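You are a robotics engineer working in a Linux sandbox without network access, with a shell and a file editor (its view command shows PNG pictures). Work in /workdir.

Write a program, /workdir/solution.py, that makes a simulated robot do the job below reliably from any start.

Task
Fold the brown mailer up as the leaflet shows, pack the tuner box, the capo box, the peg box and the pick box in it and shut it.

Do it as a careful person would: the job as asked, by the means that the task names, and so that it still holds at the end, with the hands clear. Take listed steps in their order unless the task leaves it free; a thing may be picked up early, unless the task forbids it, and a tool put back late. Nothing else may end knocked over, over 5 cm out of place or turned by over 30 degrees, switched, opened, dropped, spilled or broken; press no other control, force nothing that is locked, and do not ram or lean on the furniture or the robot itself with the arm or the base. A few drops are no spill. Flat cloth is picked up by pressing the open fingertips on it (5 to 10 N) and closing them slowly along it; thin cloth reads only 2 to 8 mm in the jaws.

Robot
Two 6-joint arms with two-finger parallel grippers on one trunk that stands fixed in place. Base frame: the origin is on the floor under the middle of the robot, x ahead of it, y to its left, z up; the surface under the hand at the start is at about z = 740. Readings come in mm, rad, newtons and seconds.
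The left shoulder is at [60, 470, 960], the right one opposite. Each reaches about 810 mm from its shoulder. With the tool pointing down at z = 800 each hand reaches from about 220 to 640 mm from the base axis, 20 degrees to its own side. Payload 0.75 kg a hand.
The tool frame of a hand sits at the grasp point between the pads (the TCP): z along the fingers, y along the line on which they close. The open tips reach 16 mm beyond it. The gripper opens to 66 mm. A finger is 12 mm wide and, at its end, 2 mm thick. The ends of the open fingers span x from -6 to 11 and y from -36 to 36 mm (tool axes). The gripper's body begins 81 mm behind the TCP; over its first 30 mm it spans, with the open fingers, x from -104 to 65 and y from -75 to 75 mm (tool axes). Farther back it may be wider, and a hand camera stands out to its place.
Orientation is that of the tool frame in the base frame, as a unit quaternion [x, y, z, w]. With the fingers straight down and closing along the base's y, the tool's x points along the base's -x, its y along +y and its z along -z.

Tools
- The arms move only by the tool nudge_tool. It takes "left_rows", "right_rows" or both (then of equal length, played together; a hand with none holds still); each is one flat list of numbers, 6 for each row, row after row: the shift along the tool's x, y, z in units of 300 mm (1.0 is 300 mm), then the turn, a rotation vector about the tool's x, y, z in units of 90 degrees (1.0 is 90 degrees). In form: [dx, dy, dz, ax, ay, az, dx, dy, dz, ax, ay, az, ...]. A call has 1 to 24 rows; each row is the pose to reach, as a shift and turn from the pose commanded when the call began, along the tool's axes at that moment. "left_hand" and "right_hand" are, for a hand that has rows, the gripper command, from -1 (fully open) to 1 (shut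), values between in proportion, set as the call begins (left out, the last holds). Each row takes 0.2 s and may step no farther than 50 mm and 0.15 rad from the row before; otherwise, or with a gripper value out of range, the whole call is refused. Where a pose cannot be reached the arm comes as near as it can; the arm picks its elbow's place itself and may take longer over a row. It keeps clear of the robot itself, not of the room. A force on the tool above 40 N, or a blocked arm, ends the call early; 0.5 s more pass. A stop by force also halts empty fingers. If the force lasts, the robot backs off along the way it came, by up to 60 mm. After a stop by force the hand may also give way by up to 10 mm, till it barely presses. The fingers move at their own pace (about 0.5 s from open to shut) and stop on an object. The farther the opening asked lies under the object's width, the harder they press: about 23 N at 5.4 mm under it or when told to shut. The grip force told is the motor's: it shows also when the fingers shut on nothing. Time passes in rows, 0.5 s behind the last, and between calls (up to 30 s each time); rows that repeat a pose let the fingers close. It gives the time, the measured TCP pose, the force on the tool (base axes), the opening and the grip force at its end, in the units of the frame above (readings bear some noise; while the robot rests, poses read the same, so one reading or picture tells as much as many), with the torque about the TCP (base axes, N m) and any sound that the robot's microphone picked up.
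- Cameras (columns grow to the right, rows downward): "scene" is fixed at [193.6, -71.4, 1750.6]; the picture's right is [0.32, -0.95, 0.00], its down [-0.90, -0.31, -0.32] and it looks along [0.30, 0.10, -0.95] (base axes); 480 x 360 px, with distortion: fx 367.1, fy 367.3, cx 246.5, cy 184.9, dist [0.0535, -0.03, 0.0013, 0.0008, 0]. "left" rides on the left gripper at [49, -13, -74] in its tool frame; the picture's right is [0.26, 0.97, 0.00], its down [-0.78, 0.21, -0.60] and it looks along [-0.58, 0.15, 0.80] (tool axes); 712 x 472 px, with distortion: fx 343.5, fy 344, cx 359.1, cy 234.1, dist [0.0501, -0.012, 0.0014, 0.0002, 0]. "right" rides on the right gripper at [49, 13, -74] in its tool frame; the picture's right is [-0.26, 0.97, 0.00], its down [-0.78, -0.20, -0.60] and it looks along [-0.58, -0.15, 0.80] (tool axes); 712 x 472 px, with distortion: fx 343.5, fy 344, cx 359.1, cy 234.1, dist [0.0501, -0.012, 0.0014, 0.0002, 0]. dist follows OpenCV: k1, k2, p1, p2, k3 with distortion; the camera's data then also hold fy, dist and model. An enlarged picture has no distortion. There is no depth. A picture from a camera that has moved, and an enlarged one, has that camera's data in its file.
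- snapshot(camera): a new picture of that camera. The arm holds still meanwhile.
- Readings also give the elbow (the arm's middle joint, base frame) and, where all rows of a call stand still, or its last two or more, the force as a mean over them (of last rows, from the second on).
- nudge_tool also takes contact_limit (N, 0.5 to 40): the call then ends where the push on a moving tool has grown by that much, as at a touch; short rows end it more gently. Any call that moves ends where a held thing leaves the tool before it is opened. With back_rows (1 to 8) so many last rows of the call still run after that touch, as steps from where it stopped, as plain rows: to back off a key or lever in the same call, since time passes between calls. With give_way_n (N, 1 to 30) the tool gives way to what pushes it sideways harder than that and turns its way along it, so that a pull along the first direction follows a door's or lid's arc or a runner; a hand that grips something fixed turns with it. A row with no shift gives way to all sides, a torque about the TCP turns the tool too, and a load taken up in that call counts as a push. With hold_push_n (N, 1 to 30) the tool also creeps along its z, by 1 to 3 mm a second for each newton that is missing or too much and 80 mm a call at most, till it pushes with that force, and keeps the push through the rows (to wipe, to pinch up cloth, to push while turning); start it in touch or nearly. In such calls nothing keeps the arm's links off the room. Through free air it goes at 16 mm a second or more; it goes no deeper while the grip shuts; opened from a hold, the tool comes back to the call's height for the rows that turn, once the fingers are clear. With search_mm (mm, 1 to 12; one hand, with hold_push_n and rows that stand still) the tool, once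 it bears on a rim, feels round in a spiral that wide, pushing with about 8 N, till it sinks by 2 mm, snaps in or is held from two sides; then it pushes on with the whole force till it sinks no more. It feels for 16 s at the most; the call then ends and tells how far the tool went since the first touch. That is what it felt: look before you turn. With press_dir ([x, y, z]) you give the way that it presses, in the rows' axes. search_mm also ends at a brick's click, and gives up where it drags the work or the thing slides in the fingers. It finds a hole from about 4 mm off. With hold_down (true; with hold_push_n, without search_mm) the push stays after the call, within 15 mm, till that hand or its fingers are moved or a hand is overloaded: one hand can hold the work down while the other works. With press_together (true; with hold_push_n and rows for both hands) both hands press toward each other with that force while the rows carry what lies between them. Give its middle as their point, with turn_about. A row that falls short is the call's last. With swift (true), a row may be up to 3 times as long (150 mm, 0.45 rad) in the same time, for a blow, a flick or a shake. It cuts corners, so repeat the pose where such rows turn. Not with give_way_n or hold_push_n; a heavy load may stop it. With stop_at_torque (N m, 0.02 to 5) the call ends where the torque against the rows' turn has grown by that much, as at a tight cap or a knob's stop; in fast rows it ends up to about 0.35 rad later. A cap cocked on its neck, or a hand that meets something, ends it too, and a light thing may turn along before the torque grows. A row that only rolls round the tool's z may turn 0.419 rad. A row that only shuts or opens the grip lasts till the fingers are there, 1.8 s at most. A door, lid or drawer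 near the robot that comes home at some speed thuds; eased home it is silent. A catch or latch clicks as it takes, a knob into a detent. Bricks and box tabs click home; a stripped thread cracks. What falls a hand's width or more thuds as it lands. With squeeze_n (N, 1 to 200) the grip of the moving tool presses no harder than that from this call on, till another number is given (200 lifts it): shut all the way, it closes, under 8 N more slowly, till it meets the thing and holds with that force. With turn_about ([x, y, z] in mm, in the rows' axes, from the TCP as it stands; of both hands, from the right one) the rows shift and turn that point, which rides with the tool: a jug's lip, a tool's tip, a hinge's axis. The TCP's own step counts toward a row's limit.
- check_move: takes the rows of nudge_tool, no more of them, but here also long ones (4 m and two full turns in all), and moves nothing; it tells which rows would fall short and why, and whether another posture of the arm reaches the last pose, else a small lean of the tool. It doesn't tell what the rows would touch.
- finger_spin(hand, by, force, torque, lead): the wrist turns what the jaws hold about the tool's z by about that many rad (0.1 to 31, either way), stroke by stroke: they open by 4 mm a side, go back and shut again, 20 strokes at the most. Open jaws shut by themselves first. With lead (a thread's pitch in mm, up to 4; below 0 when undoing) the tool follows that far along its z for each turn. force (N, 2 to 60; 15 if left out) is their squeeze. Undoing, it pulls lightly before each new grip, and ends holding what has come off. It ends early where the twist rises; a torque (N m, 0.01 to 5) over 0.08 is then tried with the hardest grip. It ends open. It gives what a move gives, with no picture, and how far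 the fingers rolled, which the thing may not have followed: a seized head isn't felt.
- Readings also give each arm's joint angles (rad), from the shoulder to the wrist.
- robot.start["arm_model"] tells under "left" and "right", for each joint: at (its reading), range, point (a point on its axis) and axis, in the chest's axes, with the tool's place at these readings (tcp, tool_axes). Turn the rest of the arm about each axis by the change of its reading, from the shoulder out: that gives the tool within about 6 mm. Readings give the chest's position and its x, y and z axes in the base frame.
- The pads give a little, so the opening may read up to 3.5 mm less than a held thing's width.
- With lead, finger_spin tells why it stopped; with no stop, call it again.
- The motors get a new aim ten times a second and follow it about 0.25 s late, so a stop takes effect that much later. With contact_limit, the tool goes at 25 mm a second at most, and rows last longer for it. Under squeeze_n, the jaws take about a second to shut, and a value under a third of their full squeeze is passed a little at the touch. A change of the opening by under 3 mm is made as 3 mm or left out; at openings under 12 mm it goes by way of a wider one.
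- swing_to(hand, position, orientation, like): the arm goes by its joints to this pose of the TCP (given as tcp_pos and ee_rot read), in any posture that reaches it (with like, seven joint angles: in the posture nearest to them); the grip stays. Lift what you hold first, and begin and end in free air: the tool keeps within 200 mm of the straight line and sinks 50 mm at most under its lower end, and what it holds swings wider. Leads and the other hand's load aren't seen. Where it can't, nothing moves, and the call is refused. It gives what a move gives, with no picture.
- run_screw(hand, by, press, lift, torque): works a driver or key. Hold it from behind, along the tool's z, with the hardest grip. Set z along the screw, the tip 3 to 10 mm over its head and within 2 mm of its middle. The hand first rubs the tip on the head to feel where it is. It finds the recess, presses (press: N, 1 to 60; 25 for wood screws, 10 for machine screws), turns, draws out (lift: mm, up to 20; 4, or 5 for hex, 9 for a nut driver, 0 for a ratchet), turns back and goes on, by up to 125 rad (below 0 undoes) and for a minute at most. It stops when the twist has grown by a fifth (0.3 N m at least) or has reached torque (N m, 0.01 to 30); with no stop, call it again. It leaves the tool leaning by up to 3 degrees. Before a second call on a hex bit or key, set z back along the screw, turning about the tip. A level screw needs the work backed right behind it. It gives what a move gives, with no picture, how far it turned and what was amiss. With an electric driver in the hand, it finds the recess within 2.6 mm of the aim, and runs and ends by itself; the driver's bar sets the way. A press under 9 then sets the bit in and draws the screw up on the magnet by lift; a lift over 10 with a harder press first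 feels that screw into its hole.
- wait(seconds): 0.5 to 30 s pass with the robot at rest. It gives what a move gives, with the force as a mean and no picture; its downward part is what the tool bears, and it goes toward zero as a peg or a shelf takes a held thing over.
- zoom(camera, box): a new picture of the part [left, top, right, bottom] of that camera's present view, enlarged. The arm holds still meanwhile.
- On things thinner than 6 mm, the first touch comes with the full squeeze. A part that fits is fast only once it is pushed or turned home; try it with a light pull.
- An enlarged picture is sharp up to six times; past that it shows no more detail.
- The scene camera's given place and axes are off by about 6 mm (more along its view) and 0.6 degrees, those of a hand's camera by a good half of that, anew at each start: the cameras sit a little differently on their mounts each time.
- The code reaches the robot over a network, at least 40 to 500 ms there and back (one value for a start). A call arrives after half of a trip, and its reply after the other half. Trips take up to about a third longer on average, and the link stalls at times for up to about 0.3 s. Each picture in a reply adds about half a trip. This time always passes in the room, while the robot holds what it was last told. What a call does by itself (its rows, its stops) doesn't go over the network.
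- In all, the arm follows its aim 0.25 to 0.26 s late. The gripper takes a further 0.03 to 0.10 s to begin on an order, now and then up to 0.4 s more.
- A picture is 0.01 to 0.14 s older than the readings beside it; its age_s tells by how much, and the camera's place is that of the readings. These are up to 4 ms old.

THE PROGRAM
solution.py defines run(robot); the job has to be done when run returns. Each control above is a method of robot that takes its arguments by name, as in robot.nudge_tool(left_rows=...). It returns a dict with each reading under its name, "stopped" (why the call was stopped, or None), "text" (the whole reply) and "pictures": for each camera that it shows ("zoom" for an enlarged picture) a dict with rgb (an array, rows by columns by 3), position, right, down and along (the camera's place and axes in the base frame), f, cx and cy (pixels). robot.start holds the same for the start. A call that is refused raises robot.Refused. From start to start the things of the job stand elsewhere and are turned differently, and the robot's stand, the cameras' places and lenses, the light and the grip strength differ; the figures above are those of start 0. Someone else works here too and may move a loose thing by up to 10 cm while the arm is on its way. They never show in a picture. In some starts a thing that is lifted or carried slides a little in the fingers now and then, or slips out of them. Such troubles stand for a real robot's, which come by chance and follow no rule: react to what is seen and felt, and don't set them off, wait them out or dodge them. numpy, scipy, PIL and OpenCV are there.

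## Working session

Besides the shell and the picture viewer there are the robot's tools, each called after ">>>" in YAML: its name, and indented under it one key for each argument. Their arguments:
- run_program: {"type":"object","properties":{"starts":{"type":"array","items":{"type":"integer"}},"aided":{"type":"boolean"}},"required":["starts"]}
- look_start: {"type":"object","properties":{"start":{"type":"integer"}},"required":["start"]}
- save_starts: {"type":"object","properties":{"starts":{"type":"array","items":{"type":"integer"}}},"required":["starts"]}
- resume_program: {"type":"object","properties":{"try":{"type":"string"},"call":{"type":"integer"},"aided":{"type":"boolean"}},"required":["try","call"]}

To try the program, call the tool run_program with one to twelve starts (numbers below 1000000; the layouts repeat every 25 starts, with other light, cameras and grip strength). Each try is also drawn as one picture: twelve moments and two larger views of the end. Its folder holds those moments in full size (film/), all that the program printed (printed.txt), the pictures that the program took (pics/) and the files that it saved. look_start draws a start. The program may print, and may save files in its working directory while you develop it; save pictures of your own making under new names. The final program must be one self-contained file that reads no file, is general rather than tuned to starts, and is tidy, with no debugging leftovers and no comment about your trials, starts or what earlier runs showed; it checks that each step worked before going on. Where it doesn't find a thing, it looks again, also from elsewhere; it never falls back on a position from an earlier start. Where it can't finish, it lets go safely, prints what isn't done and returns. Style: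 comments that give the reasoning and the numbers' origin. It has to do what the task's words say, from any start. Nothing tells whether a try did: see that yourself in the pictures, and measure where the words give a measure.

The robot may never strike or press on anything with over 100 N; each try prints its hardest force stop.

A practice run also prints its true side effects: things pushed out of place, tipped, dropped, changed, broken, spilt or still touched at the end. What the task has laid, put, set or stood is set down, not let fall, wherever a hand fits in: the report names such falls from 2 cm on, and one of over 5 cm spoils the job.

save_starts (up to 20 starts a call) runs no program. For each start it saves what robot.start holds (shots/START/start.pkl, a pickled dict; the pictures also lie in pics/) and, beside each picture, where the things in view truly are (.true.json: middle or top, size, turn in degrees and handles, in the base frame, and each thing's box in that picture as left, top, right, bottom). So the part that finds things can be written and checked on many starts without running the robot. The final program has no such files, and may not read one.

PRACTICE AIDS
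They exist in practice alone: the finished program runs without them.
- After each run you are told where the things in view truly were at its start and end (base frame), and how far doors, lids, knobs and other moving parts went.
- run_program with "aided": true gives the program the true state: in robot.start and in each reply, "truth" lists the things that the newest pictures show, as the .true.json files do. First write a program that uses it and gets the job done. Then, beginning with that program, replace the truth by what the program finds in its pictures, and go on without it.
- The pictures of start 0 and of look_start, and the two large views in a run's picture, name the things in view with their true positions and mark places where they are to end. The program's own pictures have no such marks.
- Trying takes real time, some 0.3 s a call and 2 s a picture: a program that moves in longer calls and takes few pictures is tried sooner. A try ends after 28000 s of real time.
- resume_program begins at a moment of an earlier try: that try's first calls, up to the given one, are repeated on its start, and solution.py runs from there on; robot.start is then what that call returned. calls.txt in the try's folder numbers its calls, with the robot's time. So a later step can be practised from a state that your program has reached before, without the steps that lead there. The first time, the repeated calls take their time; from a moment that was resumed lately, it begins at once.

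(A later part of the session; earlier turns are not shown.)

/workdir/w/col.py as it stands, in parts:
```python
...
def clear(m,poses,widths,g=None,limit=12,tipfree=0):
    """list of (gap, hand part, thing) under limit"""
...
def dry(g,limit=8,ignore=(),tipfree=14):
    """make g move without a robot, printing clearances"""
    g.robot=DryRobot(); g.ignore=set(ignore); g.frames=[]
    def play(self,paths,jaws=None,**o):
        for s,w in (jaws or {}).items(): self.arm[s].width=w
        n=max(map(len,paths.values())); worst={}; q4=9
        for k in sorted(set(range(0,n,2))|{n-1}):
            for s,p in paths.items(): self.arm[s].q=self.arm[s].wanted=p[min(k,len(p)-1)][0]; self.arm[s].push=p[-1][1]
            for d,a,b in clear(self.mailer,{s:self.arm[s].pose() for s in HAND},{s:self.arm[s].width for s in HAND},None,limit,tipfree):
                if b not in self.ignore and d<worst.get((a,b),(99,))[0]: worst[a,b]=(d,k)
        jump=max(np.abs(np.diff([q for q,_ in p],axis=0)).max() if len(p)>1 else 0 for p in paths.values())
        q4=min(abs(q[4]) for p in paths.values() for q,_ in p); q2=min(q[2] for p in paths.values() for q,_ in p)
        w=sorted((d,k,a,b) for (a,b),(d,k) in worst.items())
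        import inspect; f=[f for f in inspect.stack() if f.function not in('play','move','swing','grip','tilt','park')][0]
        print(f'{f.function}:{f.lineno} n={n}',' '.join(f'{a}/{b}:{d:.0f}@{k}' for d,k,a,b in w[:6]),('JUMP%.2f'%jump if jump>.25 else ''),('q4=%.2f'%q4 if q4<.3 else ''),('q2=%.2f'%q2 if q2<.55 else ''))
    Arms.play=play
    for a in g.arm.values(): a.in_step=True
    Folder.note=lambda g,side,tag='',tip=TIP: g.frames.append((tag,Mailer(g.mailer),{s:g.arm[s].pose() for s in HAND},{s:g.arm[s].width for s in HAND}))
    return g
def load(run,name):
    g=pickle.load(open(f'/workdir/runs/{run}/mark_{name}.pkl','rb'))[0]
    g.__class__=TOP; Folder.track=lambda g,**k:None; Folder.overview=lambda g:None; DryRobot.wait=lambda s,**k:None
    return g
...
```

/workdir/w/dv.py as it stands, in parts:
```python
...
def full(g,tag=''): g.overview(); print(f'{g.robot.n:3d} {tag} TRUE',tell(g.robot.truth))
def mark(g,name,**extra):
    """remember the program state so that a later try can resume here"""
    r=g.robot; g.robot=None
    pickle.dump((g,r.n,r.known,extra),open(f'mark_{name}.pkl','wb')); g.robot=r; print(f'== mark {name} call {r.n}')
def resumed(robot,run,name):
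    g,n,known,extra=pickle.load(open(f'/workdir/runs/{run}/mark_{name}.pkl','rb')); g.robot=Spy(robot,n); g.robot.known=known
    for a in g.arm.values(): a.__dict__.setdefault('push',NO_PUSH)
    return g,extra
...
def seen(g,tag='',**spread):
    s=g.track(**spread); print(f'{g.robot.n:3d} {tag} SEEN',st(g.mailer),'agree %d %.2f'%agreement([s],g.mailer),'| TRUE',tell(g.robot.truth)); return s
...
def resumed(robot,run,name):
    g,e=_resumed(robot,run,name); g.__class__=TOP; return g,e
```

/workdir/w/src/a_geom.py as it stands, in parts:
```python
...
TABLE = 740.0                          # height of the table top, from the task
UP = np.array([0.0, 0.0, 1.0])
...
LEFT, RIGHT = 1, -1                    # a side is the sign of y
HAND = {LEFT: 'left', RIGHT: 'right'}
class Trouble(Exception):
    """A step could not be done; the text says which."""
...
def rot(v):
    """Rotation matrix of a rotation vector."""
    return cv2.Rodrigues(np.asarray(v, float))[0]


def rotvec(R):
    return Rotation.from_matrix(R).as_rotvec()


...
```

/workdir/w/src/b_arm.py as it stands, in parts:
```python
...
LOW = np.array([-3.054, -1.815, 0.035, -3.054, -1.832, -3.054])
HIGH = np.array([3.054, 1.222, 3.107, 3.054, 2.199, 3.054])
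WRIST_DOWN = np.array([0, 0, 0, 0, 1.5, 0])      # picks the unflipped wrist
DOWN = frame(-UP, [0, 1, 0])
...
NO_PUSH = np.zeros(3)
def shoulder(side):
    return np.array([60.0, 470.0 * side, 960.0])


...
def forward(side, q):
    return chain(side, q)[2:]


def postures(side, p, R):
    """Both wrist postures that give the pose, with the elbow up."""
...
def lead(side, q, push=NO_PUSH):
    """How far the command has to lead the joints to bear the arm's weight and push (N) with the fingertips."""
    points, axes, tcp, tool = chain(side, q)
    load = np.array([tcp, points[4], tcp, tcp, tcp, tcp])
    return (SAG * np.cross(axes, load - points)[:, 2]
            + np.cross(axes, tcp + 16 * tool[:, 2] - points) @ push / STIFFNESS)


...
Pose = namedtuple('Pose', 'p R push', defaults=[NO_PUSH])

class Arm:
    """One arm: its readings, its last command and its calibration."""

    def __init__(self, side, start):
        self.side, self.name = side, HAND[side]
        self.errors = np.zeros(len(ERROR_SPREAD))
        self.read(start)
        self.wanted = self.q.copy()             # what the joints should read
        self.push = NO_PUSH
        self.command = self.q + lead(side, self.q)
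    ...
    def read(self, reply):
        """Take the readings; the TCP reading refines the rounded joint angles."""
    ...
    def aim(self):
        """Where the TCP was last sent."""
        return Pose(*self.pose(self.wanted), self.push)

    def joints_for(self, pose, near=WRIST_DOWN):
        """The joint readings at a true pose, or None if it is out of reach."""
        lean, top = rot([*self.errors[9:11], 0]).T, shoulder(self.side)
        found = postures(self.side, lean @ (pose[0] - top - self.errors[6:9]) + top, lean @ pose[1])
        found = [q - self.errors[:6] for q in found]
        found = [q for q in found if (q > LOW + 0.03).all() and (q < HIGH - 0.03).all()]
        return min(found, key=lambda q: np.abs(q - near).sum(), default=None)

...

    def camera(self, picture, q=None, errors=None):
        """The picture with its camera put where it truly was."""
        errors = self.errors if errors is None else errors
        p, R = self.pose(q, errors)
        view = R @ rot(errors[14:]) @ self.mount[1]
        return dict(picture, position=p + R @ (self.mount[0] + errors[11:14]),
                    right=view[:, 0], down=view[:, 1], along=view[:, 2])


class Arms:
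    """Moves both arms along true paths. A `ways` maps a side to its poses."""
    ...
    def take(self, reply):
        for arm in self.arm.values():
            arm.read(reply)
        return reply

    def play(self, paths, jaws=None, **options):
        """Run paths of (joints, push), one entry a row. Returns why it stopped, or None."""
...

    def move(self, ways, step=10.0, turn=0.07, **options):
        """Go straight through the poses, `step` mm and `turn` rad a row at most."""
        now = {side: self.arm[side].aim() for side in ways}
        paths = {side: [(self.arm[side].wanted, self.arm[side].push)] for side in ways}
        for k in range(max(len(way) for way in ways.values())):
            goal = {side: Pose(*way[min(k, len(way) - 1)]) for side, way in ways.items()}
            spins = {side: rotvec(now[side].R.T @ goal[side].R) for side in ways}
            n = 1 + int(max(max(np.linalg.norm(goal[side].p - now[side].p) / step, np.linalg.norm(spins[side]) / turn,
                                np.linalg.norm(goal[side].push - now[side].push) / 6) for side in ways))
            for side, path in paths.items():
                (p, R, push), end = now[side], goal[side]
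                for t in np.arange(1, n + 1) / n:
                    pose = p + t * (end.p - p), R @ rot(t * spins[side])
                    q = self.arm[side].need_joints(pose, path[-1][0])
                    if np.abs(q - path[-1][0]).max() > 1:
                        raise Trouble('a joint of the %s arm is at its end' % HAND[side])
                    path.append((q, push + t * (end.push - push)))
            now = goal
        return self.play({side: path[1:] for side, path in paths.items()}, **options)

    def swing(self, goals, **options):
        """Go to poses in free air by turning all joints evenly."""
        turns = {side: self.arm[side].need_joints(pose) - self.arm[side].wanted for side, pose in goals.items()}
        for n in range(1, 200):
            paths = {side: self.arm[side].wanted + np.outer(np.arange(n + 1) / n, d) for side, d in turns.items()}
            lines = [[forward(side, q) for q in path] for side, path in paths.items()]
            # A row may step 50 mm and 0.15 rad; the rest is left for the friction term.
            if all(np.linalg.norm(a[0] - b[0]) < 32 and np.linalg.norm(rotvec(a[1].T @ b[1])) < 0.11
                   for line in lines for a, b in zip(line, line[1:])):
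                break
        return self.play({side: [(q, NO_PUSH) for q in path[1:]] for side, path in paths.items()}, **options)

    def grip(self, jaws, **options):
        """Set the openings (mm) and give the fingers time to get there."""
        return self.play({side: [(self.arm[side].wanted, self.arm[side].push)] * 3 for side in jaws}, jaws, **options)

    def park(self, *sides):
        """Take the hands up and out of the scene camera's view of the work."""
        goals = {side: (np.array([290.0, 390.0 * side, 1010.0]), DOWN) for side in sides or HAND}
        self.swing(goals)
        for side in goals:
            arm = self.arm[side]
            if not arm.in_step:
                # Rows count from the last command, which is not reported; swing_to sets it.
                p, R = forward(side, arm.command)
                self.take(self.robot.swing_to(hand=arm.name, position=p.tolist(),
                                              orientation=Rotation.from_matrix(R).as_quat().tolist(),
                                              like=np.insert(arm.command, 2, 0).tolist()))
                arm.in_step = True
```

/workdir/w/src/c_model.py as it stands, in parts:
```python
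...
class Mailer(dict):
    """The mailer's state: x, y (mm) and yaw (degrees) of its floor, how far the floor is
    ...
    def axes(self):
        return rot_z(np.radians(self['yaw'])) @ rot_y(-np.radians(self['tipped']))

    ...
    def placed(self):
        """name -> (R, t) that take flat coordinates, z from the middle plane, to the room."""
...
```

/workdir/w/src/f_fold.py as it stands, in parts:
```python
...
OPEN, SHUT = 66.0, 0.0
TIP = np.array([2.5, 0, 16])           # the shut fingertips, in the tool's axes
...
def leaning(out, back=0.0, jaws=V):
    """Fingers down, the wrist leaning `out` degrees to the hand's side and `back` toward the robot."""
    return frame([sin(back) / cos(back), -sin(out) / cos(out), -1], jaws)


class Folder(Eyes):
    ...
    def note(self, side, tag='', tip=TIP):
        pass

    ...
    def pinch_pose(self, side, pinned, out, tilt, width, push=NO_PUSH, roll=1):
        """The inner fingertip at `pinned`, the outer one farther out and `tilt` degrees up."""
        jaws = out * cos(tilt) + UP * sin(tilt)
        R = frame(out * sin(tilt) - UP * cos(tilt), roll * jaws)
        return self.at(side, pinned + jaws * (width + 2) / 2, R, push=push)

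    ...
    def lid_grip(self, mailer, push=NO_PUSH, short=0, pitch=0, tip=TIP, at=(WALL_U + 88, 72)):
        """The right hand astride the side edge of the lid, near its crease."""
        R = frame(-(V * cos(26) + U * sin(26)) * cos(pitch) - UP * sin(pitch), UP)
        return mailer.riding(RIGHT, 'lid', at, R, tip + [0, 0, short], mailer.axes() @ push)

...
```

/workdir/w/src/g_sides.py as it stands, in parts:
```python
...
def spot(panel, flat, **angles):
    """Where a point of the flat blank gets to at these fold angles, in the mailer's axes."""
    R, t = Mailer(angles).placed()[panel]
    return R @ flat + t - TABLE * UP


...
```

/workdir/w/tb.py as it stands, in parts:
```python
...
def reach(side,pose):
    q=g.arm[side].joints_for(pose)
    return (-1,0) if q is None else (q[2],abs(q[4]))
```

```bash
cd /workdir/w; cat > t2.py <<'E'
from col import *
g=load('040_start12','walls'); g.mailer.update(front=77,back=85,lid=0,x=352,y=0,yaw=0)
def earpose(wall,angle,R,gap=3):
    sign=-1 if wall=='front' else 1; ear=wall+'earL'
    flat=np.array([sign*(WALL_U+24),EAR_V+38,-CARD/2-gap])
    return g.at(LEFT,spot(ear,flat,**{wall:g.mailer[wall],ear:angle}),R)
for wall in('back','front'):
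  for jn,j in(('-V',-V),('+V',V),('U',U)):
    print(wall,jn)
    for a in (0,60,110,135,155):
        m=g.mailer.but(**{wall+'earL':a}); res=[]
        if wall=='front': m['backearL']=80
        for out in (20,35,40,45,50,55):
            for back in range(-40,46,5):
                pose=earpose(wall,a,leaning(out,back,j),gap=22 if a==0 else 3)
                q=g.arm[LEFT].joints_for(pose)
                if q is None or abs(q[4])<.35 or q[2]<.5: continue
                c=[o for o in clear(m,{LEFT:pose},{LEFT:0},None,40,14) if not(o[1][1]=='f' and o[2] in('floor','table','outerL','topL'))]
                own=min([o[0] for o in c if o[2]==wall+'earL' and o[1][1]=='f']+[9]); oth=[o for o in c if not(o[2]==wall+'earL' and o[1][1]=='f') and not (o[1][1]=='f' and o[2]==wall)]+[(40,'','')]
                res.append((min(oth[0][0],20)+2*min(own,4 if a==0 else 0),out,back,own,oth[0],q))
        res.sort(key=lambda r:-r[0])
        print('  ',a,' | '.join(f'{o},{b} own{w:.0f} {c[1]}/{c[2]}:{c[0]:.0f} q={q[3]:.1f},{q[4]:.1f}' for s,o,b,w,c,q in res[:4]))
E
time python t2.py
```

```text
back -V
   0 20,-40 own9 Ldummy/wingL:30 q=0.6,1.7 | 20,-35 own9 Ldummy/wingL:24 q=0.6,1.5 | 35,-40 own9 Lcam/table:27 q=0.8,1.5 | 35,-35 own9 Lf-/wingL:31 q=0.8,1.3
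   60 45,10 own0 Lf+/wingL:22 q=-1.3,-0.6 | 45,15 own0 Lcam/wingL:28 q=-1.1,-0.5 | 50,10 own9 Lf+/wingL:23 q=1.9,0.6 | 50,15 own9 Lbar/table:23 q=2.1,0.6
   110 40,35 own9 Lcam/wingL:19 q=0.1,-0.4 | 45,35 own9 Lbar/innerL:17 q=-0.1,-0.5 | 40,40 own9 Ldummy/deck:17 q=-2.8,0.4 | 45,40 own9 Ldummy/table:17 q=0.1,-0.6
   135 20,40 own9 Ldummy/deck:15 q=-1.6,0.4 | 35,40 own9 Ldummy/frontearL:15 q=-2.5,0.4 | 40,40 own9 Ldummy/frontearL:12 q=-2.8,0.4 | 35,45 own9 Ldummy/frontearL:11 q=-2.4,0.5
   155 20,40 own9 Ldummy/frontearL:10 q=-1.5,0.4 | 20,45 own9 Ldummy/frontearL:6 q=-1.7,0.5 | 55,10 own-0 Lf+/wingL:2 q=-1.2,-0.7 | 40,40 own9 Ldummy/frontearL:2 q=-2.8,0.4
back +V
   0 45,-30 own9 Lcam/wingL:20 q=1.0,1.2 | 45,-25 own9 Lcam/wingL:22 q=1.0,1.1 | 45,-35 own9 Lcam/wingL:19 q=0.9,1.3 | 50,-15 own9 Lbar/table:19 q=1.2,0.9
   60 45,10 own0 Lf-/wingL:21 q=1.8,0.5 | 45,15 own0 Lf+/innerL:27 q=2.0,0.5 | 50,10 own9 Lf-/wingL:23 q=1.9,0.6 | 50,15 own9 Lbar/table:25 q=2.0,0.6
   110 50,5 own6 Ldummy/wingL:14 q=1.8,0.6 | 50,10 own7 Ldummy/wingL:13 q=1.9,0.6 | 50,15 own9 Ldummy/wingL:13 q=2.1,0.5 | 45,20 own9 Ldummy/wingL:11 q=-0.9,-0.5
   135 55,10 own3 Lbar/innerL:8 q=2.0,0.7 | 55,5 own3 Lf-/wingL:8 q=1.9,0.7 | 55,15 own5 Lbar/innerL:7 q=2.1,0.6 | 55,20 own7 Lbar/innerL:7 q=-0.9,-0.7
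   155 55,35 own6 Ldummy/wingL:5 q=-0.5,-0.7 | 50,35 own6 Ldummy/wingL:5 q=-0.3,-0.5 | 45,35 own8 Lcam/front:5 q=-0.2,-0.4 | 55,15 own1 Ldummy/wingL:3 q=2.1,0.6
back U
   0 35,-40 own9 Lf-/wingL:24 q=0.8,1.5 | 35,-35 own9 Lf-/wingL:22 q=0.8,1.3 | 35,-30 own9 Lf-/wingL:21 q=0.8,1.2 | 40,-40 own9 Lf-/wingL:30 q=0.8,1.4
   60 50,5 own9 Lcam/innerL:19 q=-1.4,-0.7 | 50,0 own9 Lf+/wingL:19 q=-1.5,-0.7 | 50,10 own9 Lcam/innerL:18 q=-1.3,-0.7 | 50,-5 own9 Lf+/wingL:18 q=-1.6,-0.8
   110 55,15 own9 Lbar/wingL:12 q=-1.0,-0.7 | 50,30 own9 Lbar/frontearL:12 q=-0.5,-0.6 | 50,25 own9 Lbar/wingL:12 q=-0.7,-0.6 | 55,20 own9 Lcam/innerL:11 q=-0.9,-0.7
   135 55,25 own7 Lbar/wingL:4 q=-0.8,-0.7 | 50,30 own7 Lbar/wingL:3 q=-0.5,-0.6 | 20,40 own9 Lbar/frontearL:3 q=-1.6,0.4 | 55,20 own6 Lbar/wingL:3 q=-0.9,-0.7
   155 55,30 own4 Lbar/wingL:-1 q=-0.6,-0.7 | 55,25 own3 Lbar/wingL:-3 q=-0.8,-0.7 | 20,40 own9 Lbar/front:-4 q=-1.5,0.4 | 55,20 own2 Lbar/wingL:-5 q=-0.9,-0.7
front -V
   0 20,-5 own-2 Ldummy/deck:28 q=0.7,0.4 | 35,-10 own-2 Ldummy/deck:18 q=-1.8,-0.6 | 40,-15 own-4 Ldummy/deck:19 q=-1.7,-0.7 | 20,-10 own-4 Ldummy/deck:34 q=0.7,0.5
   60 40,10 own3 Ldummy/deck:22 q=-1.2,-0.4 | 45,-10 own0 Lf-/innerL:33 q=-1.6,-0.7 | 45,-5 own0 Lcam/wingL:36 q=-1.5,-0.7 | 45,0 own9 Lcam/wingL:32 q=-1.4,-0.6
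   110 35,5 own1 Lf+/backearL:20 q=-1.8,-0.4 | 40,5 own3 Lf+/backearL:20 q=-1.5,-0.5 | 40,10 own2 Lf+/backearL:22 q=-1.2,-0.4 | 45,5 own4 Lf+/backearL:20 q=-1.3,-0.5
   135 35,-5 own0 Lf+/backearL:20 q=-2.0,-0.6 | 40,0 own0 Lf+/backearL:22 q=-1.6,-0.5 | 45,0 own1 Lf+/backearL:22 q=-1.4,-0.6 | 50,0 own2 Lbar/innerL:20 q=-1.2,-0.7
   155 35,-10 own0 Lcam/wingL:23 q=-2.0,-0.6 | 40,-10 own1 Lcam/wingL:23 q=-1.8,-0.6 | 45,-10 own2 Lbar/innerL:22 q=-1.6,-0.7 | 45,-5 own0 Lbar/innerL:23 q=-1.5,-0.6
front +V
   0 40,5 own6 Lcam/deck:20 q=2.1,0.4 | 45,5 own6 Lcam/deck:20 q=2.2,0.6 | 50,0 own4 Lbar/table:20 q=2.1,0.7 | 45,0 own4 Lf+/innerL:27 q=2.0,0.6
   60 35,30 own1 Lcam/deck:33 q=0.2,-0.4 | 35,35 own2 Lcam/deck:27 q=0.4,-0.5 | 35,40 own1 Lcam/deck:22 q=0.6,-0.6 | 40,10 own3 Ldummy/wingL:29 q=1.9,0.4
   110 45,20 own2 Lbar/innerL:24 q=-0.7,-0.5 | 45,25 own1 Lbar/innerL:23 q=-0.4,-0.5 | 45,30 own-0 Lbar/innerL:23 q=-0.2,-0.5 | 40,25 own-1 Lbar/innerL:31 q=-0.3,-0.4
   135 45,20 own-4 Ldummy/wingL:21 q=-0.6,-0.5 | 50,20 own-3 Lbar/innerL:17 q=-0.6,-0.6 | 50,15 own-1 Ldummy/wingL:14 q=-0.8,-0.6 | 55,-10 own6 Ldummy/wingL:10 q=1.8,0.8
   155 55,-15 own2 Lbar/innerL:7 q=1.7,0.8 | 55,-30 own5 Lbar/innerL:7 q=1.5,0.9 | 55,-20 own3 Lbar/innerL:7 q=1.6,0.8 | 55,-25 own4 Lbar/innerL:6 q=1.6,0.9
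front U
   0 50,-5 own3 Lbar/deck:20 q=-1.2,-0.8 | 45,-5 own3 Lbar/deck:21 q=-1.3,-0.7 | 40,-5 own2 Lbar/deck:22 q=-1.4,-0.6 | 40,0 own4 Lbar/deck:15 q=-1.2,-0.5
   60 35,30 own2 Lbar/deck:23 q=0.2,-0.4 | 40,10 own2 Lbar/wingL:28 q=-1.2,-0.4 | 40,15 own3 Lbar/wingL:33 q=-0.9,-0.4 | 40,20 own4 Lcam/innerL:37 q=-0.6,-0.4
   110 40,10 own2 Lbar/wingL:21 q=-1.3,-0.4 | 45,10 own2 Lbar/wingL:20 q=-1.1,-0.5 | 45,15 own1 Lbar/wingL:25 q=-0.9,-0.5 | 45,20 own1 Lcam/innerL:28 q=-0.7,-0.5
   135 45,5 own0 Lbar/wingL:21 q=-1.3,-0.5 | 50,5 own2 Lbar/wingL:20 q=-1.1,-0.6 | 50,10 own1 Lcam/innerL:23 q=-1.0,-0.6 | 50,15 own-0 Lcam/innerL:22 q=-0.8,-0.6
   155 45,-5 own1 Lbar/wingL:20 q=-1.5,-0.6 | 50,-5 own1 Lbar/wingL:21 q=-1.3,-0.7 | 50,0 own0 Lcam/innerL:22 q=-1.2,-0.6 | 40,-5 own-0 Lbar/wingL:20 q=1.4,0.5
real	0m14.883s
user	0m14.912s
sys	0m0.068s
```

```bash
cd /workdir/w; python - <<'E'
import re
p='src/b_arm.py'; s=open(p).read()
old=s[s.index("    def joints_for(self, pose"):s.index("    def camera(self, picture")]
new='''    def postures(self, pose):
        """All joint readings within range that put the TCP at a true pose."""
        lean, top = rot([*self.errors[9:11], 0]).T, shoulder(self.side)
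        found = postures(self.side, lean @ (pose[0] - top - self.errors[6:9]) + top, lean @ pose[1])
        found = [q - self.errors[:6] for q in found]
        return [q for q in found if (q > LOW + 0.03).all() and (q < HIGH - 0.03).all()]

    def joints_for(self, pose, near=WRIST_DOWN):
        """The posture nearest to `near`, or None if the pose is out of reach."""
        return min(self.postures(pose), key=lambda q: np.abs(q - near).sum(), default=None)

    def follow(self, q, pose):
        """The joints at a pose close to that of q."""
        found = self.joints_for(pose, q)
        if found is None or np.abs(found - q).max() > 1:
            raise Trouble('the %s hand cannot reach %s' % (self.name, np.round(pose[0])))
        return found

    def posture_for(self, way):
        """The nearest posture at the first pose from which the arm can follow all the others."""
        for start in sorted(self.postures(way[0]), key=lambda q: np.abs(q - self.wanted).sum()):
            try:
                q = start
                for a, b in zip(way, way[1:]):
                    for t in np.linspace(0, 1, 1 + steps_between(a, b, 15, 0.07))[1:]:
                        q = self.follow(q, between(a, b, t))
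                return start
            except Trouble:
                pass
        raise Trouble('the %s hand cannot work at %s' % (self.name, np.round(way[0][0])))

'''
s=s.replace(old,new)
s=s.replace('''class Arm:
''','''def between(a, b, t):
    a, b = Pose(*a), Pose(*b)
    return Pose(a.p + t * (b.p - a.p), a.R @ rot(t * rotvec(a.R.T @ b.R)), a.push + t * (b.push - a.push))


def steps_between(a, b, step, turn):
    """Rows needed at `step` mm, `turn` rad and 6 N a row."""
    a, b = Pose(*a), Pose(*b)
    return 1 + int(max(np.linalg.norm(b.p - a.p) / step, np.linalg.norm(rotvec(a.R.T @ b.R)) / turn,
                       np.linalg.norm(b.push - a.push) / 6))


def moved(pose, by, push=NO_PUSH):
    return Pose(pose[0] + by, pose[1], push)


def withdrawn(pose, by):
    """The pose drawn back along the fingers."""
    return moved(pose, -by * pose[1][:, 2])


class Arm:
''')
old=s[s.index("    def move(self, ways"):s.index("    def grip(self, jaws")]
new='''    def move(self, ways, step=10.0, turn=0.07, **options):
        """Go straight through the poses, `step` mm and `turn` rad a row at most."""
        now = {side: self.arm[side].aim() for side in ways}
        paths = {side: [(self.arm[side].wanted, self.arm[side].push)] for side in ways}
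        for k in range(max(len(way) for way in ways.values())):
            goal = {side: way[min(k, len(way) - 1)] for side, way in ways.items()}
            n = max(steps_between(now[side], goal[side], step, turn) for side in ways)
            for side, path in paths.items():
                for t in np.arange(1, n + 1) / n:
                    pose = between(now[side], goal[side], t)
                    path.append((self.arm[side].follow(path[-1][0], pose), pose.push))
            now = goal
        return self.play({side: path[1:] for side, path in paths.items()}, **options)

    def swing(self, ways, **options):
        """Go through free air to the first pose of each way, in a posture that allows the rest of it."""
        goals = {side: self.arm[side].posture_for(way) for side, way in ways.items()}
        for side, q in goals.items():
            arm = self.arm[side]
            # Rows can't carry the wrist through its stretched pose, where its two rolls are one.
            # They also count from the last command, which is not reported; swing_to sets it.
            if q[4] * arm.wanted[4] < 0 or not arm.in_step:
                self.turn_joints(arm, q)
        turns = {side: q - self.arm[side].wanted for side, q in goals.items()}
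        for n in range(1, 200):
            paths = {side: self.arm[side].wanted + np.outer(np.arange(n + 1) / n, d) for side, d in turns.items()}
            lines = [[forward(side, q) for q in path] for side, path in paths.items()]
            # A row may step 50 mm and 0.15 rad; the rest is left for the friction term.
            if all(np.linalg.norm(a[0] - b[0]) < 32 and np.linalg.norm(rotvec(a[1].T @ b[1])) < 0.11
                   for line in lines for a, b in zip(line, line[1:])):
                break
        return self.play({side: [(q, NO_PUSH) for q in path[1:]] for side, path in paths.items()}, **options)

    def turn_joints(self, arm, q):
        command = q + lead(arm.side, q)
        p, R = forward(arm.side, command)
        self.take(self.robot.swing_to(hand=arm.name, position=p.tolist(),
                                      orientation=Rotation.from_matrix(R).as_quat().tolist(),
                                      like=np.insert(command, 2, 0).tolist()))
        arm.wanted, arm.push, arm.command, arm.in_step = q, NO_PUSH, command, True

'''
s=s.replace(old,new)
old=s[s.index("    def park(self"):]
new='''    def park(self, *sides):
        """Take the hands up and out of the scene camera's view of the work."""
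        self.swing({side: [(np.array([290.0, 390.0 * side, 1010.0]), DOWN)] for side in sides or HAND})

'''
s=s.replace(old,new)
open(p,'w').write(s)
E
grep -n "swing(\|need_joints" src/*.py; grep -n "swing_to" ../runs/039_start12/calls.txt | head; sed -n 1,12p ../runs/039_start12/calls.txt | cut -c1-200
```

```text
src/b_arm.py:232:    def swing(self, ways, **options):
src/b_arm.py:265:        self.swing({side: [(np.array([290.0, 390.0 * side, 1010.0]), DOWN)] for side in sides or HAND})
src/e_look.py:93:                self.swing({side: (p, R)})
src/f_fold.py:31:        self.swing({s: self.at(s, (0, 122, 70), R) for s in HAND}, jaws={s: SHUT for s in HAND})
src/f_fold.py:57:        self.swing({side: self.at(side, (u, v, 50), R)}, jaws={side: SHUT})
src/f_fold.py:87:        self.swing({side: above}, jaws={side: width})
src/f_fold.py:153:        self.swing({RIGHT: (p + 70 * UP, R)}, jaws={RIGHT: 50})
src/f_fold.py:161:        self.swing({LEFT: start.tcp(LEFT, (15, -10, 110), R, TIP)}, jaws={LEFT: SHUT})
src/g_sides.py:18:        self.swing({side: self.at(side, (-10, 50, 130), R)}, jaws={side: SHUT})
src/g_sides.py:41:        self.swing({side: (first.p - 70 * first.R[:, 2], first.R)}, jaws={side: SHUT})
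2:2 4.2 s swing_to
3:3 5.3 s swing_to
1 3.1 s nudge_tool
2 4.2 s swing_to
3 5.3 s swing_to
4 5.7 s snapshot
5 6.6 s zoom
6 9.8 s nudge_tool
7 10.2 s snapshot
8 14.9 s nudge_tool
9 15.3 s snapshot
10 18.2 s nudge_tool
11 18.6 s snapshot
12 23.2 s nudge_tool
```

```bash
cd /workdir/w; python - <<'E'
import re
def sub(p,pairs):
    s=open(p).read()
    for a,b in pairs:
        assert a in s,(p,a); s=s.replace(a,b)
    open(p,'w').write(s)
sub('src/b_arm.py',[("key=lambda q: np.abs(q - self.wanted).sum()):","key=lambda q: np.abs(q - self.wanted).sum() + abs(q[3])):")])
sub('src/e_look.py',[("self.swing({side: (p, R)})","self.swing({side: [(p, R)]})")])
sub('src/f_fold.py',[("self.swing({s: self.at(s, (0, 122, 70), R) for","self.swing({s: [self.at(s, (0, 122, 70), R)] for"),
("self.swing({side: self.at(side, (u, v, 50), R)}","self.swing({side: [self.at(side, (u, v, 50), R)]}"),
("self.swing({side: above}","self.swing({side: [above, on, self.pinch_pose(side, pinned, out, 54, width - 20, roll=roll)]}"),
("self.swing({RIGHT: (p + 70 * UP, R)}","self.swing({RIGHT: [(p + 70 * UP, R)] + [self.lid_grip(start.but(back=a)) for a in (30, 60, 90, 120, 142)]}"),
("self.swing({LEFT: start.tcp(LEFT, (15, -10, 110), R, TIP)}","self.swing({LEFT: [start.tcp(LEFT, (15, -10, z), R, TIP) for z in (110, 0)]}")])
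sub('col.py',[("    Arms.play=play\n","""    Arms.play=play
    def tj(self,arm,q):
        print('  swing_to',np.round(q-arm.wanted,1)); play(self,{arm.side:[(x,NO_PUSH) for x in np.linspace(arm.wanted,q,21)]})
    Arms.turn_joints=tj
"""),("('play','move','swing','grip','tilt','park')","('play','move','swing','grip','tilt','park','tj')")])
E
cat > src/g_sides.py <<'E'
from f_fold import *
# --------------------------------------------------------------------------
# The ears and the rolled side walls.
# --------------------------------------------------------------------------


def spot(panel, flat, **angles):
    """Where a point of the flat blank gets to at these fold angles, in the mailer's axes."""
    R, t = Mailer(angles).placed()[panel]
    return R @ flat + t - TABLE * UP


class Sides(Folder):

    def pin(self, side):
        """Hold the mailer down on its floor, from above and clear of all walls."""
        R = leaning(17, 6, -V)
        way = [self.at(side, at, R, push=-f * UP)
               for at, f in (((-20, 70, 130), 0), ((-14, 35, 15), 0), ((-14, 35, CARD), 0), ((-14, 35, CARD), 9))]
        self.swing({side: way}, jaws={side: SHUT})
        self.move({side: way[1:]}, step=14)

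    def unpin(self, side):
        R = leaning(17, 6, -V)
        self.move({side: [self.at(side, at, R) for at in ((-14, 35, CARD), (-14, 37, 15), (-20, 70, 130))]}, step=20)

    def fold_ear(self, side, wall):
        ear = wall + 'ear'
        if wall == 'front':
            u, leans = -WALL_U - 27, ((0, 42, -6), (160, 42, -8))
        else:
            u, leans = WALL_U + 27, ((0, 45, -25), (60, 48, 10), (110, 42, 33), (160, 38, 40))
        angles, outs, backs = np.array(leans).T

        def pose(angle, gap=3, push=0):
            flat = np.array([u, EAR_V + 38, -CARD / 2 - gap])
            folds = {wall: self.mailer[wall], ear + 'L': angle}
            at = spot(ear + 'L', flat, **folds)
            R = leaning(np.interp(angle, angles, outs), np.interp(angle, angles, backs), -V)
            return self.at(side, at, R, push=push * (spot(ear + 'L', flat + UP, **folds) - at))

        sweep = np.linspace(0, 160, 9)
        first = pose(0, gap=22)
        way = [withdrawn(first, 60), first] + [pose(a, push=1.5) for a in sweep]
        self.swing({side: way}, jaws={side: SHUT})
        self.move({side: way[1:2]}, step=14)
        self.note(side, 'at ear')
        for a, p in zip(sweep, way[2:]):
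            self.mailer[ear + TAG[side]] = a
            self.move({side: [p]}, step=8)
            self.note(side, 'ear %d' % a)
        self.robot.wait(seconds=5)
        self.mailer[ear + TAG[side]] = 80
        back = [pose(a) for a in (140, 115, 90, 60)]
        self.move({side: back + [withdrawn(back[-1], 70)]}, step=14)
        self.note(side, 'off')

    def fold_ears(self, side):
        self.pin(-side)
        self.note(-side, 'pin')
        self.fold_ear(side, 'front')
        self.fold_ear(side, 'back')
E
cat > t1.py <<'E'
from col import *
g=dry(load('040_start12','walls'),ignore=('floor',),tipfree=12,limit=10); g.mailer.update(front=77,back=85,lid=0)
g.fold_ears(LEFT); g.park(LEFT); g.unpin(RIGHT); g.park(RIGHT); print(); g.fold_ears(RIGHT)
E
python t1.py
```

```text
pin:20 n=30    
pin:21 n=12    
fold_ear:45 n=35    
fold_ear:46 n=5 Lf+/frontearL:2@4 Ldummy/deck:3@4 Lf-/frontearL:4@4   
fold_ear:50 n=3 Lf+/frontearL:-5@2 Lf-/frontearL:-4@2 Ldummy/deck:5@0   
fold_ear:50 n=2 Lf+/frontearL:-5@1 Lf-/frontearL:-2@1   
fold_ear:50 n=2 Lf+/frontearL:-5@1 Lf-/frontearL:2@1   
fold_ear:50 n=2 Lf+/frontearL:-1@1 Lf-/frontearL:8@1   
fold_ear:50 n=2    
fold_ear:50 n=2 Lf+/frontearL:5@1   
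fold_ear:50 n=2 Lf+/frontearL:3@1 Lf-/frontearL:8@1   
fold_ear:50 n=2 Lf+/frontearL:1@1 Lf-/frontearL:5@1   
fold_ear:50 n=2 Lf+/frontearL:-1@1 Lf-/frontearL:0@1 Lf-/front:4@1 Lf+/front:7@1   
fold_ear:55 n=13 Lf-/frontearL:-9@0 Lf+/frontearL:-4@4   
  swing_to [-0.2  0.4 -0.7 -3.5 -1.9 -2.7]
fold_ear:45 n=21   q4=0.02 
fold_ear:45 n=1    
fold_ear:46 n=5    
fold_ear:50 n=3 Lf-/backearL:-5@2 Lf+/backearL:-3@2   
fold_ear:50 n=4 Lf+/backearL:-4@3 Lf-/backearL:-1@3 Lbar/wingL:9@2   
fold_ear:50 n=3 Lf+/backearL:-3@2 Lf-/backearL:3@2 Lbar/wingL:8@0   
fold_ear:50 n=3    
fold_ear:50 n=3    
fold_ear:50 n=3 Lf+/frontearL:3@2 Lf-/frontearL:8@2   
fold_ear:50 n=2 Lf+/frontearL:-1@1 Lf-/frontearL:2@1   
fold_ear:50 n=2 Lf-/frontearL:-2@1 Lf+/frontearL:1@0   
fold_ear:50 n=2 Lf-/frontearL:-1@0 Lf+/frontearL:4@0 Lcam/wingL:7@1 Lf-/backearL:7@1 Lf+/backearL:8@1   
fold_ear:55 n=15 Lf-/backearL:-7@2 Lf+/backearL:-4@4 Lf-/frontearL:-2@0 Lf+/frontearL:-1@2   
  swing_to [-0.1 -0.7 -0.2  1.4  2.1  1.5]
<module>:3 n=21   q4=0.03 
<module>:3 n=1    
unpin:25 n=9    
<module>:3 n=30    

pin:20 n=29    
pin:21 n=12 Lf-/frontearL:4@10   
fold_ear:45 n=34 Lf-/frontearL:4@0   
fold_ear:46 n=5 Rf-/frontearR:2@4 Rf+/frontearR:4@4 Lf-/frontearL:4@0 Rdummy/deck:5@4   
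fold_ear:50 n=3 Rf-/frontearR:-5@2 Rf+/frontearR:-4@2 Lf-/frontearL:4@0 Rdummy/deck:7@0   
fold_ear:50 n=2 Rf-/frontearR:-5@1 Rf+/frontearR:-2@1 Lf-/frontearL:4@0   
fold_ear:50 n=2 Rf-/frontearR:-5@1 Rf+/frontearR:2@1 Lf-/frontearL:4@0   
fold_ear:50 n=2 Rf-/frontearR:-1@1 Lf-/frontearL:4@0 Rf+/frontearR:8@1   
fold_ear:50 n=2 Lf-/frontearL:4@0   
fold_ear:50 n=2 Lf-/frontearL:4@0 Rf-/frontearR:5@1   
fold_ear:50 n=2 Rf-/frontearR:3@1 Lf-/frontearL:4@0 Rf+/frontearR:8@1   
fold_ear:50 n=2 Rf-/frontearR:1@1 Rf+/frontearR:4@1 Lf-/frontearL:4@0   
fold_ear:50 n=2 Rf-/frontearR:-0@1 Rf+/frontearR:-0@1 Rf+/front:4@1 Lf-/frontearL:4@0 Rf-/front:7@1   
fold_ear:55 n=13 Rf+/frontearR:-9@0 Rf-/frontearR:-4@4 Lf-/frontearL:4@0   
  swing_to [-0.2  0.4 -0.7 -3.4 -1.9 -2.7]
fold_ear:45 n=21 Lf-/frontearL:4@0  q4=0.04 
fold_ear:45 n=1 Lf-/frontearL:4@0   
fold_ear:46 n=5 Lf-/frontearL:4@0   
fold_ear:50 n=3 Rf+/backearR:-5@2 Rf-/backearR:-3@2 Lf-/frontearL:4@0   
fold_ear:50 n=4 Rf-/backearR:-4@3 Rf+/backearR:-1@3 Lf-/frontearL:4@0 Rbar/wingR:9@2   
fold_ear:50 n=3 Rf-/backearR:-3@2 Rf+/backearR:3@2 Lf-/frontearL:4@0 Rbar/wingR:8@0   
fold_ear:50 n=3 Lf-/frontearL:4@0   
fold_ear:50 n=3 Lf-/frontearL:4@0   
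fold_ear:50 n=3 Rf-/frontearR:3@2 Lf-/frontearL:4@0 Rf+/frontearR:8@2   
fold_ear:50 n=2 Rf-/frontearR:-1@1 Rf+/frontearR:2@1 Lf-/frontearL:4@0   
fold_ear:50 n=2 Rf+/frontearR:-2@1 Rf-/frontearR:1@0 Lf-/frontearL:4@0   
fold_ear:50 n=2 Rf+/frontearR:-1@0 Lf-/frontearL:4@0 Rf-/frontearR:4@0 Rcam/wingR:7@1 Rf+/backearR:8@1 Rf-/backearR:8@1   
fold_ear:55 n=15 Rf+/backearR:-7@2 Rf-/backearR:-4@4 Rf+/frontearR:-2@0 Rf-/frontearR:-1@2 Lf-/frontearL:4@0   
```

```bash
cd /workdir/w; python - <<'E'
p='src/g_sides.py'; s=open(p).read()
s=s.replace('(-14, 35,','(-14, 28,').replace('(-14, 37,','(-14, 30,')
s=s[:s.index("    def fold_ear(self")]+'''    def ear_way(self, side, wall):
        """The way in to an ear, its sweep, and the way out."""
        ear = wall + 'earL'
        if wall == 'front':
            u, leans = -WALL_U - 27, ((0, 42, -12), (160, 42, -8))
        else:
            u, leans = WALL_U + 30, ((0, 45, -25), (60, 48, 10), (110, 42, 33), (160, 38, 40))
        angles, outs, backs = np.array(leans).T

        def pose(angle, gap=3, push=0):
            flat = np.array([u, EAR_V + 38, -CARD / 2 - gap])
            folds = {wall: self.mailer[wall], ear: angle}
            at = spot(ear, flat, **folds)
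            R = leaning(np.interp(angle, angles, outs), np.interp(angle, angles, backs), -V)
            return self.at(side, at, R, push=push * (spot(ear, flat + UP, **folds) - at))

        back = [pose(a) for a in (140, 115, 90, 60)]
        return ([withdrawn(pose(0, 16), 70), pose(0, 16)], [pose(a, push=1.5) for a in range(0, 161, 20)],
                back + [withdrawn(back[-1], 70)])

    def fold_ears(self, side):
        ways = {wall: self.ear_way(side, wall) for wall in ('front', 'back')}
        self.swing({side: [pose for way in ways.values() for part in way for pose in part]}, jaws={side: SHUT})
        for wall, (way_in, sweep, way_out) in ways.items():
            self.move({side: way_in}, step=16, turn=0.1)
            self.note(side, 'at ear')
            for k in (0, 3, 6):
                self.mailer[wall + 'ear' + TAG[side]] = 20 * k + 40
                self.move({side: sweep[k:k + 3]}, step=8)
                self.note(side, 'ear')
            self.robot.wait(seconds=5)
            self.note(side, 'held')
            self.mailer[wall + 'ear' + TAG[side]] = 80
            self.move({side: way_out}, step=14)
            self.note(side, 'off')
'''
open(p,'w').write(s)
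E
cat > t1.py <<'E'
from col import *
g=dry(load('040_start12','walls'),ignore=('floor',),tipfree=12,limit=10); g.mailer.update(front=77,back=85,lid=0)
g.pin(RIGHT); g.fold_ears(LEFT); g.park(LEFT); g.unpin(RIGHT)
E
python t1.py; cat > ../solution.py <<'E'
import sys
sys.path.insert(0,'/workdir/w')
from col import *
def run(robot):
    g,_=resumed(robot,'040_start12','walls'); g.mailer.update(front=77,back=85,lid=0)
    g.pin(RIGHT); g.fold_ears(LEFT); g.park(LEFT); g.unpin(RIGHT); g.park(RIGHT)
    seen(g,frontearL=15,backearL=15,front=5,back=5); full(g)
    g.mailer.update(front=77,back=85,lid=0)
    g.pin(LEFT); g.fold_ears(RIGHT); g.park(RIGHT); g.unpin(LEFT); g.park(LEFT)
    seen(g,frontearL=15,backearL=15,frontearR=15,backearR=15,front=5,back=5); full(g); mark(g,'ears')
E
```

```text
pin:20 n=30    
pin:21 n=12    
  swing_to [ 0.2  0.6  0.3 -1.8 -2.1 -0.9]
fold_ears:49 n=21   q4=0.02 
fold_ears:49 n=1    
fold_ears:51 n=6 Lf+/frontearL:-5@5 Lf-/frontearL:-0@5   
fold_ears:55 n=6 Lf+/frontearL:-6@5 Lf-/frontearL:2@5   
fold_ears:55 n=6 Lf+/frontearL:8@5   
fold_ears:55 n=6 Lf+/frontearL:-1@5 Lf-/frontearL:0@5 Lf-/front:4@5 Lf+/front:7@5   
fold_ears:60 n=13 Lf-/frontearL:-9@0 Lf+/frontearL:-4@4   
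fold_ears:51 n=13    
fold_ears:55 n=9    
fold_ears:55 n=9 Lf+/frontearL:6@8 Lf-/frontearL:9@8   
fold_ears:55 n=6 Lf-/frontearL:1@2 Lf+/frontearL:3@2 Lcam/wingL:7@5 Lf-/backearL:7@5 Lf+/backearL:8@5   
fold_ears:60 n=15 Lf-/backearL:-7@2 Lf+/backearL:-3@4 Lf-/frontearL:1@0 Lf+/frontearL:1@2   
  swing_to [-0.1 -0.7 -0.2  1.5  2.1  1.5]
<module>:3 n=21   q4=0.03 
<module>:3 n=1    
unpin:25 n=10    
```

>>> resume_program:
  try: "runs/040_start12"
  call: 116
  aided: true

```text
start 12: the program crashed; ended at 497 s after 42 calls; force stops 0; side effects: starter box is still touched; picture: runs/041_start12/film.png
truly, at the start (base frame, mm): brown mailer middle [364.0, 46.0, 741.0], turned -64.0 degrees; tuner box middle [396.0, 298.0, 750.0], turned -52.0 degrees; brown mailer inside top [368.0, 48.0, 743.0], turned -64.0 degrees; capo box middle [679.0, 251.0, 749.0], turned -105.0 degrees; peg box middle [641.0, -289.0, 750.0], turned -62.0 degrees; pick box middle [402.0, -353.0, 749.0], turned -76.0 degrees; brown mailer right front ear middle [339.0, -92.0, 741.0], turned to -0.0 degrees (shut 90.0, open 0.0); brown mailer right inner wall middle [444.0, -120.0, 741.0], turned to 0.0 degrees (shut 90.0, open 0.0); brown mailer right wall top middle [431.0, -92.0, 741.0], turned to 0.0 degrees (shut 90.0, open 0.0); brown mailer right outer wall middle [417.0, -64.0, 741.0], turned to -0.0 degrees (shut 90.0, open 0.0); brown mailer right back ear middle [488.0, -21.0, 741.0], turned to 0.0 degrees (shut 90.0, open 0.0); brown mailer left outer wall middle [311.0, 156.0, 741.0], turned to -0.0 degrees (shut 90.0, open 0.0); brown mailer left wall top middle [297.0, 185.0, 741.0], turned to 0.0 degrees (shut 90.0, open 0.0); brown mailer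 front wall middle [289.0, 10.0, 741.0], turned to 0.0 degrees (shut 90.0, open 0.0); brown mailer left back ear middle [389.0, 185.0, 741.0], turned to 0.0 degrees (shut 90.0, open 0.0); brown mailer left front ear middle [240.0, 114.0, 741.0], turned to -0.0 degrees (shut 90.0, open 0.0)
truly, at the end (base frame, mm): brown mailer middle [351.0, 23.0, 741.0], turned -87.0 degrees; tuner box middle [396.0, 298.0, 750.0], turned -52.0 degrees; brown mailer inside top [355.0, 23.0, 743.0], turned -87.0 degrees; capo box middle [679.0, 251.0, 749.0], turned -105.0 degrees; peg box middle [641.0, -289.0, 750.0], turned -62.0 degrees; pick box middle [402.0, -353.0, 749.0], turned -76.0 degrees; brown mailer front wall middle [284.0, 19.0, 767.0], turned to 65.4 degrees (shut 90.0, open 0.0); brown mailer left front ear middle [302.0, 109.0, 776.0], turned to 94.2 degrees (shut 90.0, open 0.0); brown mailer left back ear middle [379.0, 115.0, 770.0], turned to 89.2 degrees (shut 90.0, open 0.0); brown mailer back wall middle [408.0, 26.0, 770.0], turned to 85.7 degrees (shut 90.0, open 0.0); brown mailer right inner wall middle [360.0, -162.0, 742.0], turned to -0.0 degrees (shut 90.0, open 0.0); brown mailer left outer wall middle [345.0, 145.0, 742.0], turned to 0.1 degrees (shut 90.0, open 0.0); brown mailer right wall top middle [359.0, -131.0, 742.0], turned to 0.1 degrees (shut 90.0, open 0.0); brown mailer right lid wing middle [420.0, -77.0, 853.0], turned to -0.2 degrees (shut 90.0, open 0.0); brown mailer right back ear middle [416.0, -88.0, 768.0], turned to -5.7 degrees (shut 90.0, open 0.0); brown mailer right outer wall middle [357.0, -99.0, 742.0], turned to 0.4 degrees (shut 90.0, open 0.0)
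truly, parts that move: brown mailer right front ear turns from 90 (shut) to 0 (open) degrees: -0 at the start, -4.4 to 159.6 on the way, 93.4 at the end; brown mailer right inner wall turns from 90 (shut) to 0 (open) degrees: 0 at the start, 0 to 0 on the way, -0 at the end; brown mailer right wall top turns from 90 (shut) to 0 (open) degrees: 0 at the start, 0 to 0.1 on the way, 0.1 at the end; brown mailer right outer wall turns from 90 (shut) to 0 (open) degrees: -0 at the start, -0.1 to 1 on the way, 0.4 at the end; brown mailer right back ear turns from 90 (shut) to 0 (open) degrees: 0 at the start, -19.7 to 0 on the way, -5.7 at the end; brown mailer left outer wall turns from 90 (shut) to 0 (open) degrees: -0 at the start, -0 to 2.1 on the way, 0.1 at the end; brown mailer left wall top turns from 90 (shut) to 0 (open) degrees: 0 at the start, 0 to 0.5 on the way, 0.2 at the end; brown mailer front wall turns from 90 (shut) to 0 (open) degrees: 0 at the start, 0 to 102 on the way, 65.4 at the end
5 back=65 backearL=89 backearR=-12 front=66 frontearL=94 @349,20,1
153 ear r tip [  58.2 -137.5   42.2] lag [-21.   15.5  -9. ] F [ -0. -13.  11.] w 0.0 sq 16.7 back=92 backearL=89 backearR=-2 front=66 frontearL=94 @349,20,1
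154 ear r tip [ 16.7 -83.6  36.2] lag [ 3.3 -4.2 -1.5] F [-0.  1. -0.] w 0.0 sq 16.5 back=86 backearL=89 backearR=-6 front=66 frontearL=94 frontearR=93 @351,23,3
155 ear r tip [ 44.6 -57.6  34.2] lag [-3.6  1.8 -1.4] F [-1. -2.  1.] w 0.0 sq 17.3 back=86 backearL=89 backearR=-6 front=66 frontearL=94 frontearR=93 @351,23,3
156 held r tip [ 44.6 -57.6  34.2] lag [-3.6  1.8 -1.4] F [-1. -2.  1.] w 0.0 sq 17.3 back=86 backearL=89 backearR=-6 front=66 frontearL=94 frontearR=93 @351,23,3
157 off r tip [  19.6 -164.    80.1] lag [-0.2 -0.5  0.5] F [ 4.  2. -3.] w 0.0 sq 16.1 back=86 backearL=89 backearR=-6 front=65 frontearL=94 @351,23,3
Traceback (most recent call last):
  File "solution.py", line 9, in run
    g.pin(LEFT); g.fold_ears(RIGHT); g.park(RIGHT); g.unpin(LEFT); g.park(LEFT)
                                     ~~~~~~^^^^^^^
  File "/workdir/w/src/b_arm.py", line 265, in park
    self.swing({side: [(np.array([290.0, 390.0 * side, 1010.0]), DOWN)] for side in sides or HAND})
    ~~~~~~~~~~^^^^^^^^^^^^^^^^^^^^^^^^^^^^^^^^^^^^^^^^^^^^^^^^^^^^^^^^^^^^^^^^^^^^^^^^^^^^^^^^^^^^^
  File "/workdir/w/src/b_arm.py", line 240, in swing
    self.turn_joints(arm, q)
    ~~~~~~~~~~~~~~~~^^^^^^^^
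  File "/workdir/w/src/b_arm.py", line 254, in turn_joints
    self.take(self.robot.swing_to(hand=arm.name, position=p.tolist(),
              ~~~~~~~~~~~~~~~~~~~^^^^^^^^^^^^^^^^^^^^^^^^^^^^^^^^^^^^
  File "/workdir/w/dv.py", line 27, in call
    r=f(**kw); s.n+=1; s.t=r.get('t',s.t)
Refused: it found no way there; nothing moved
```

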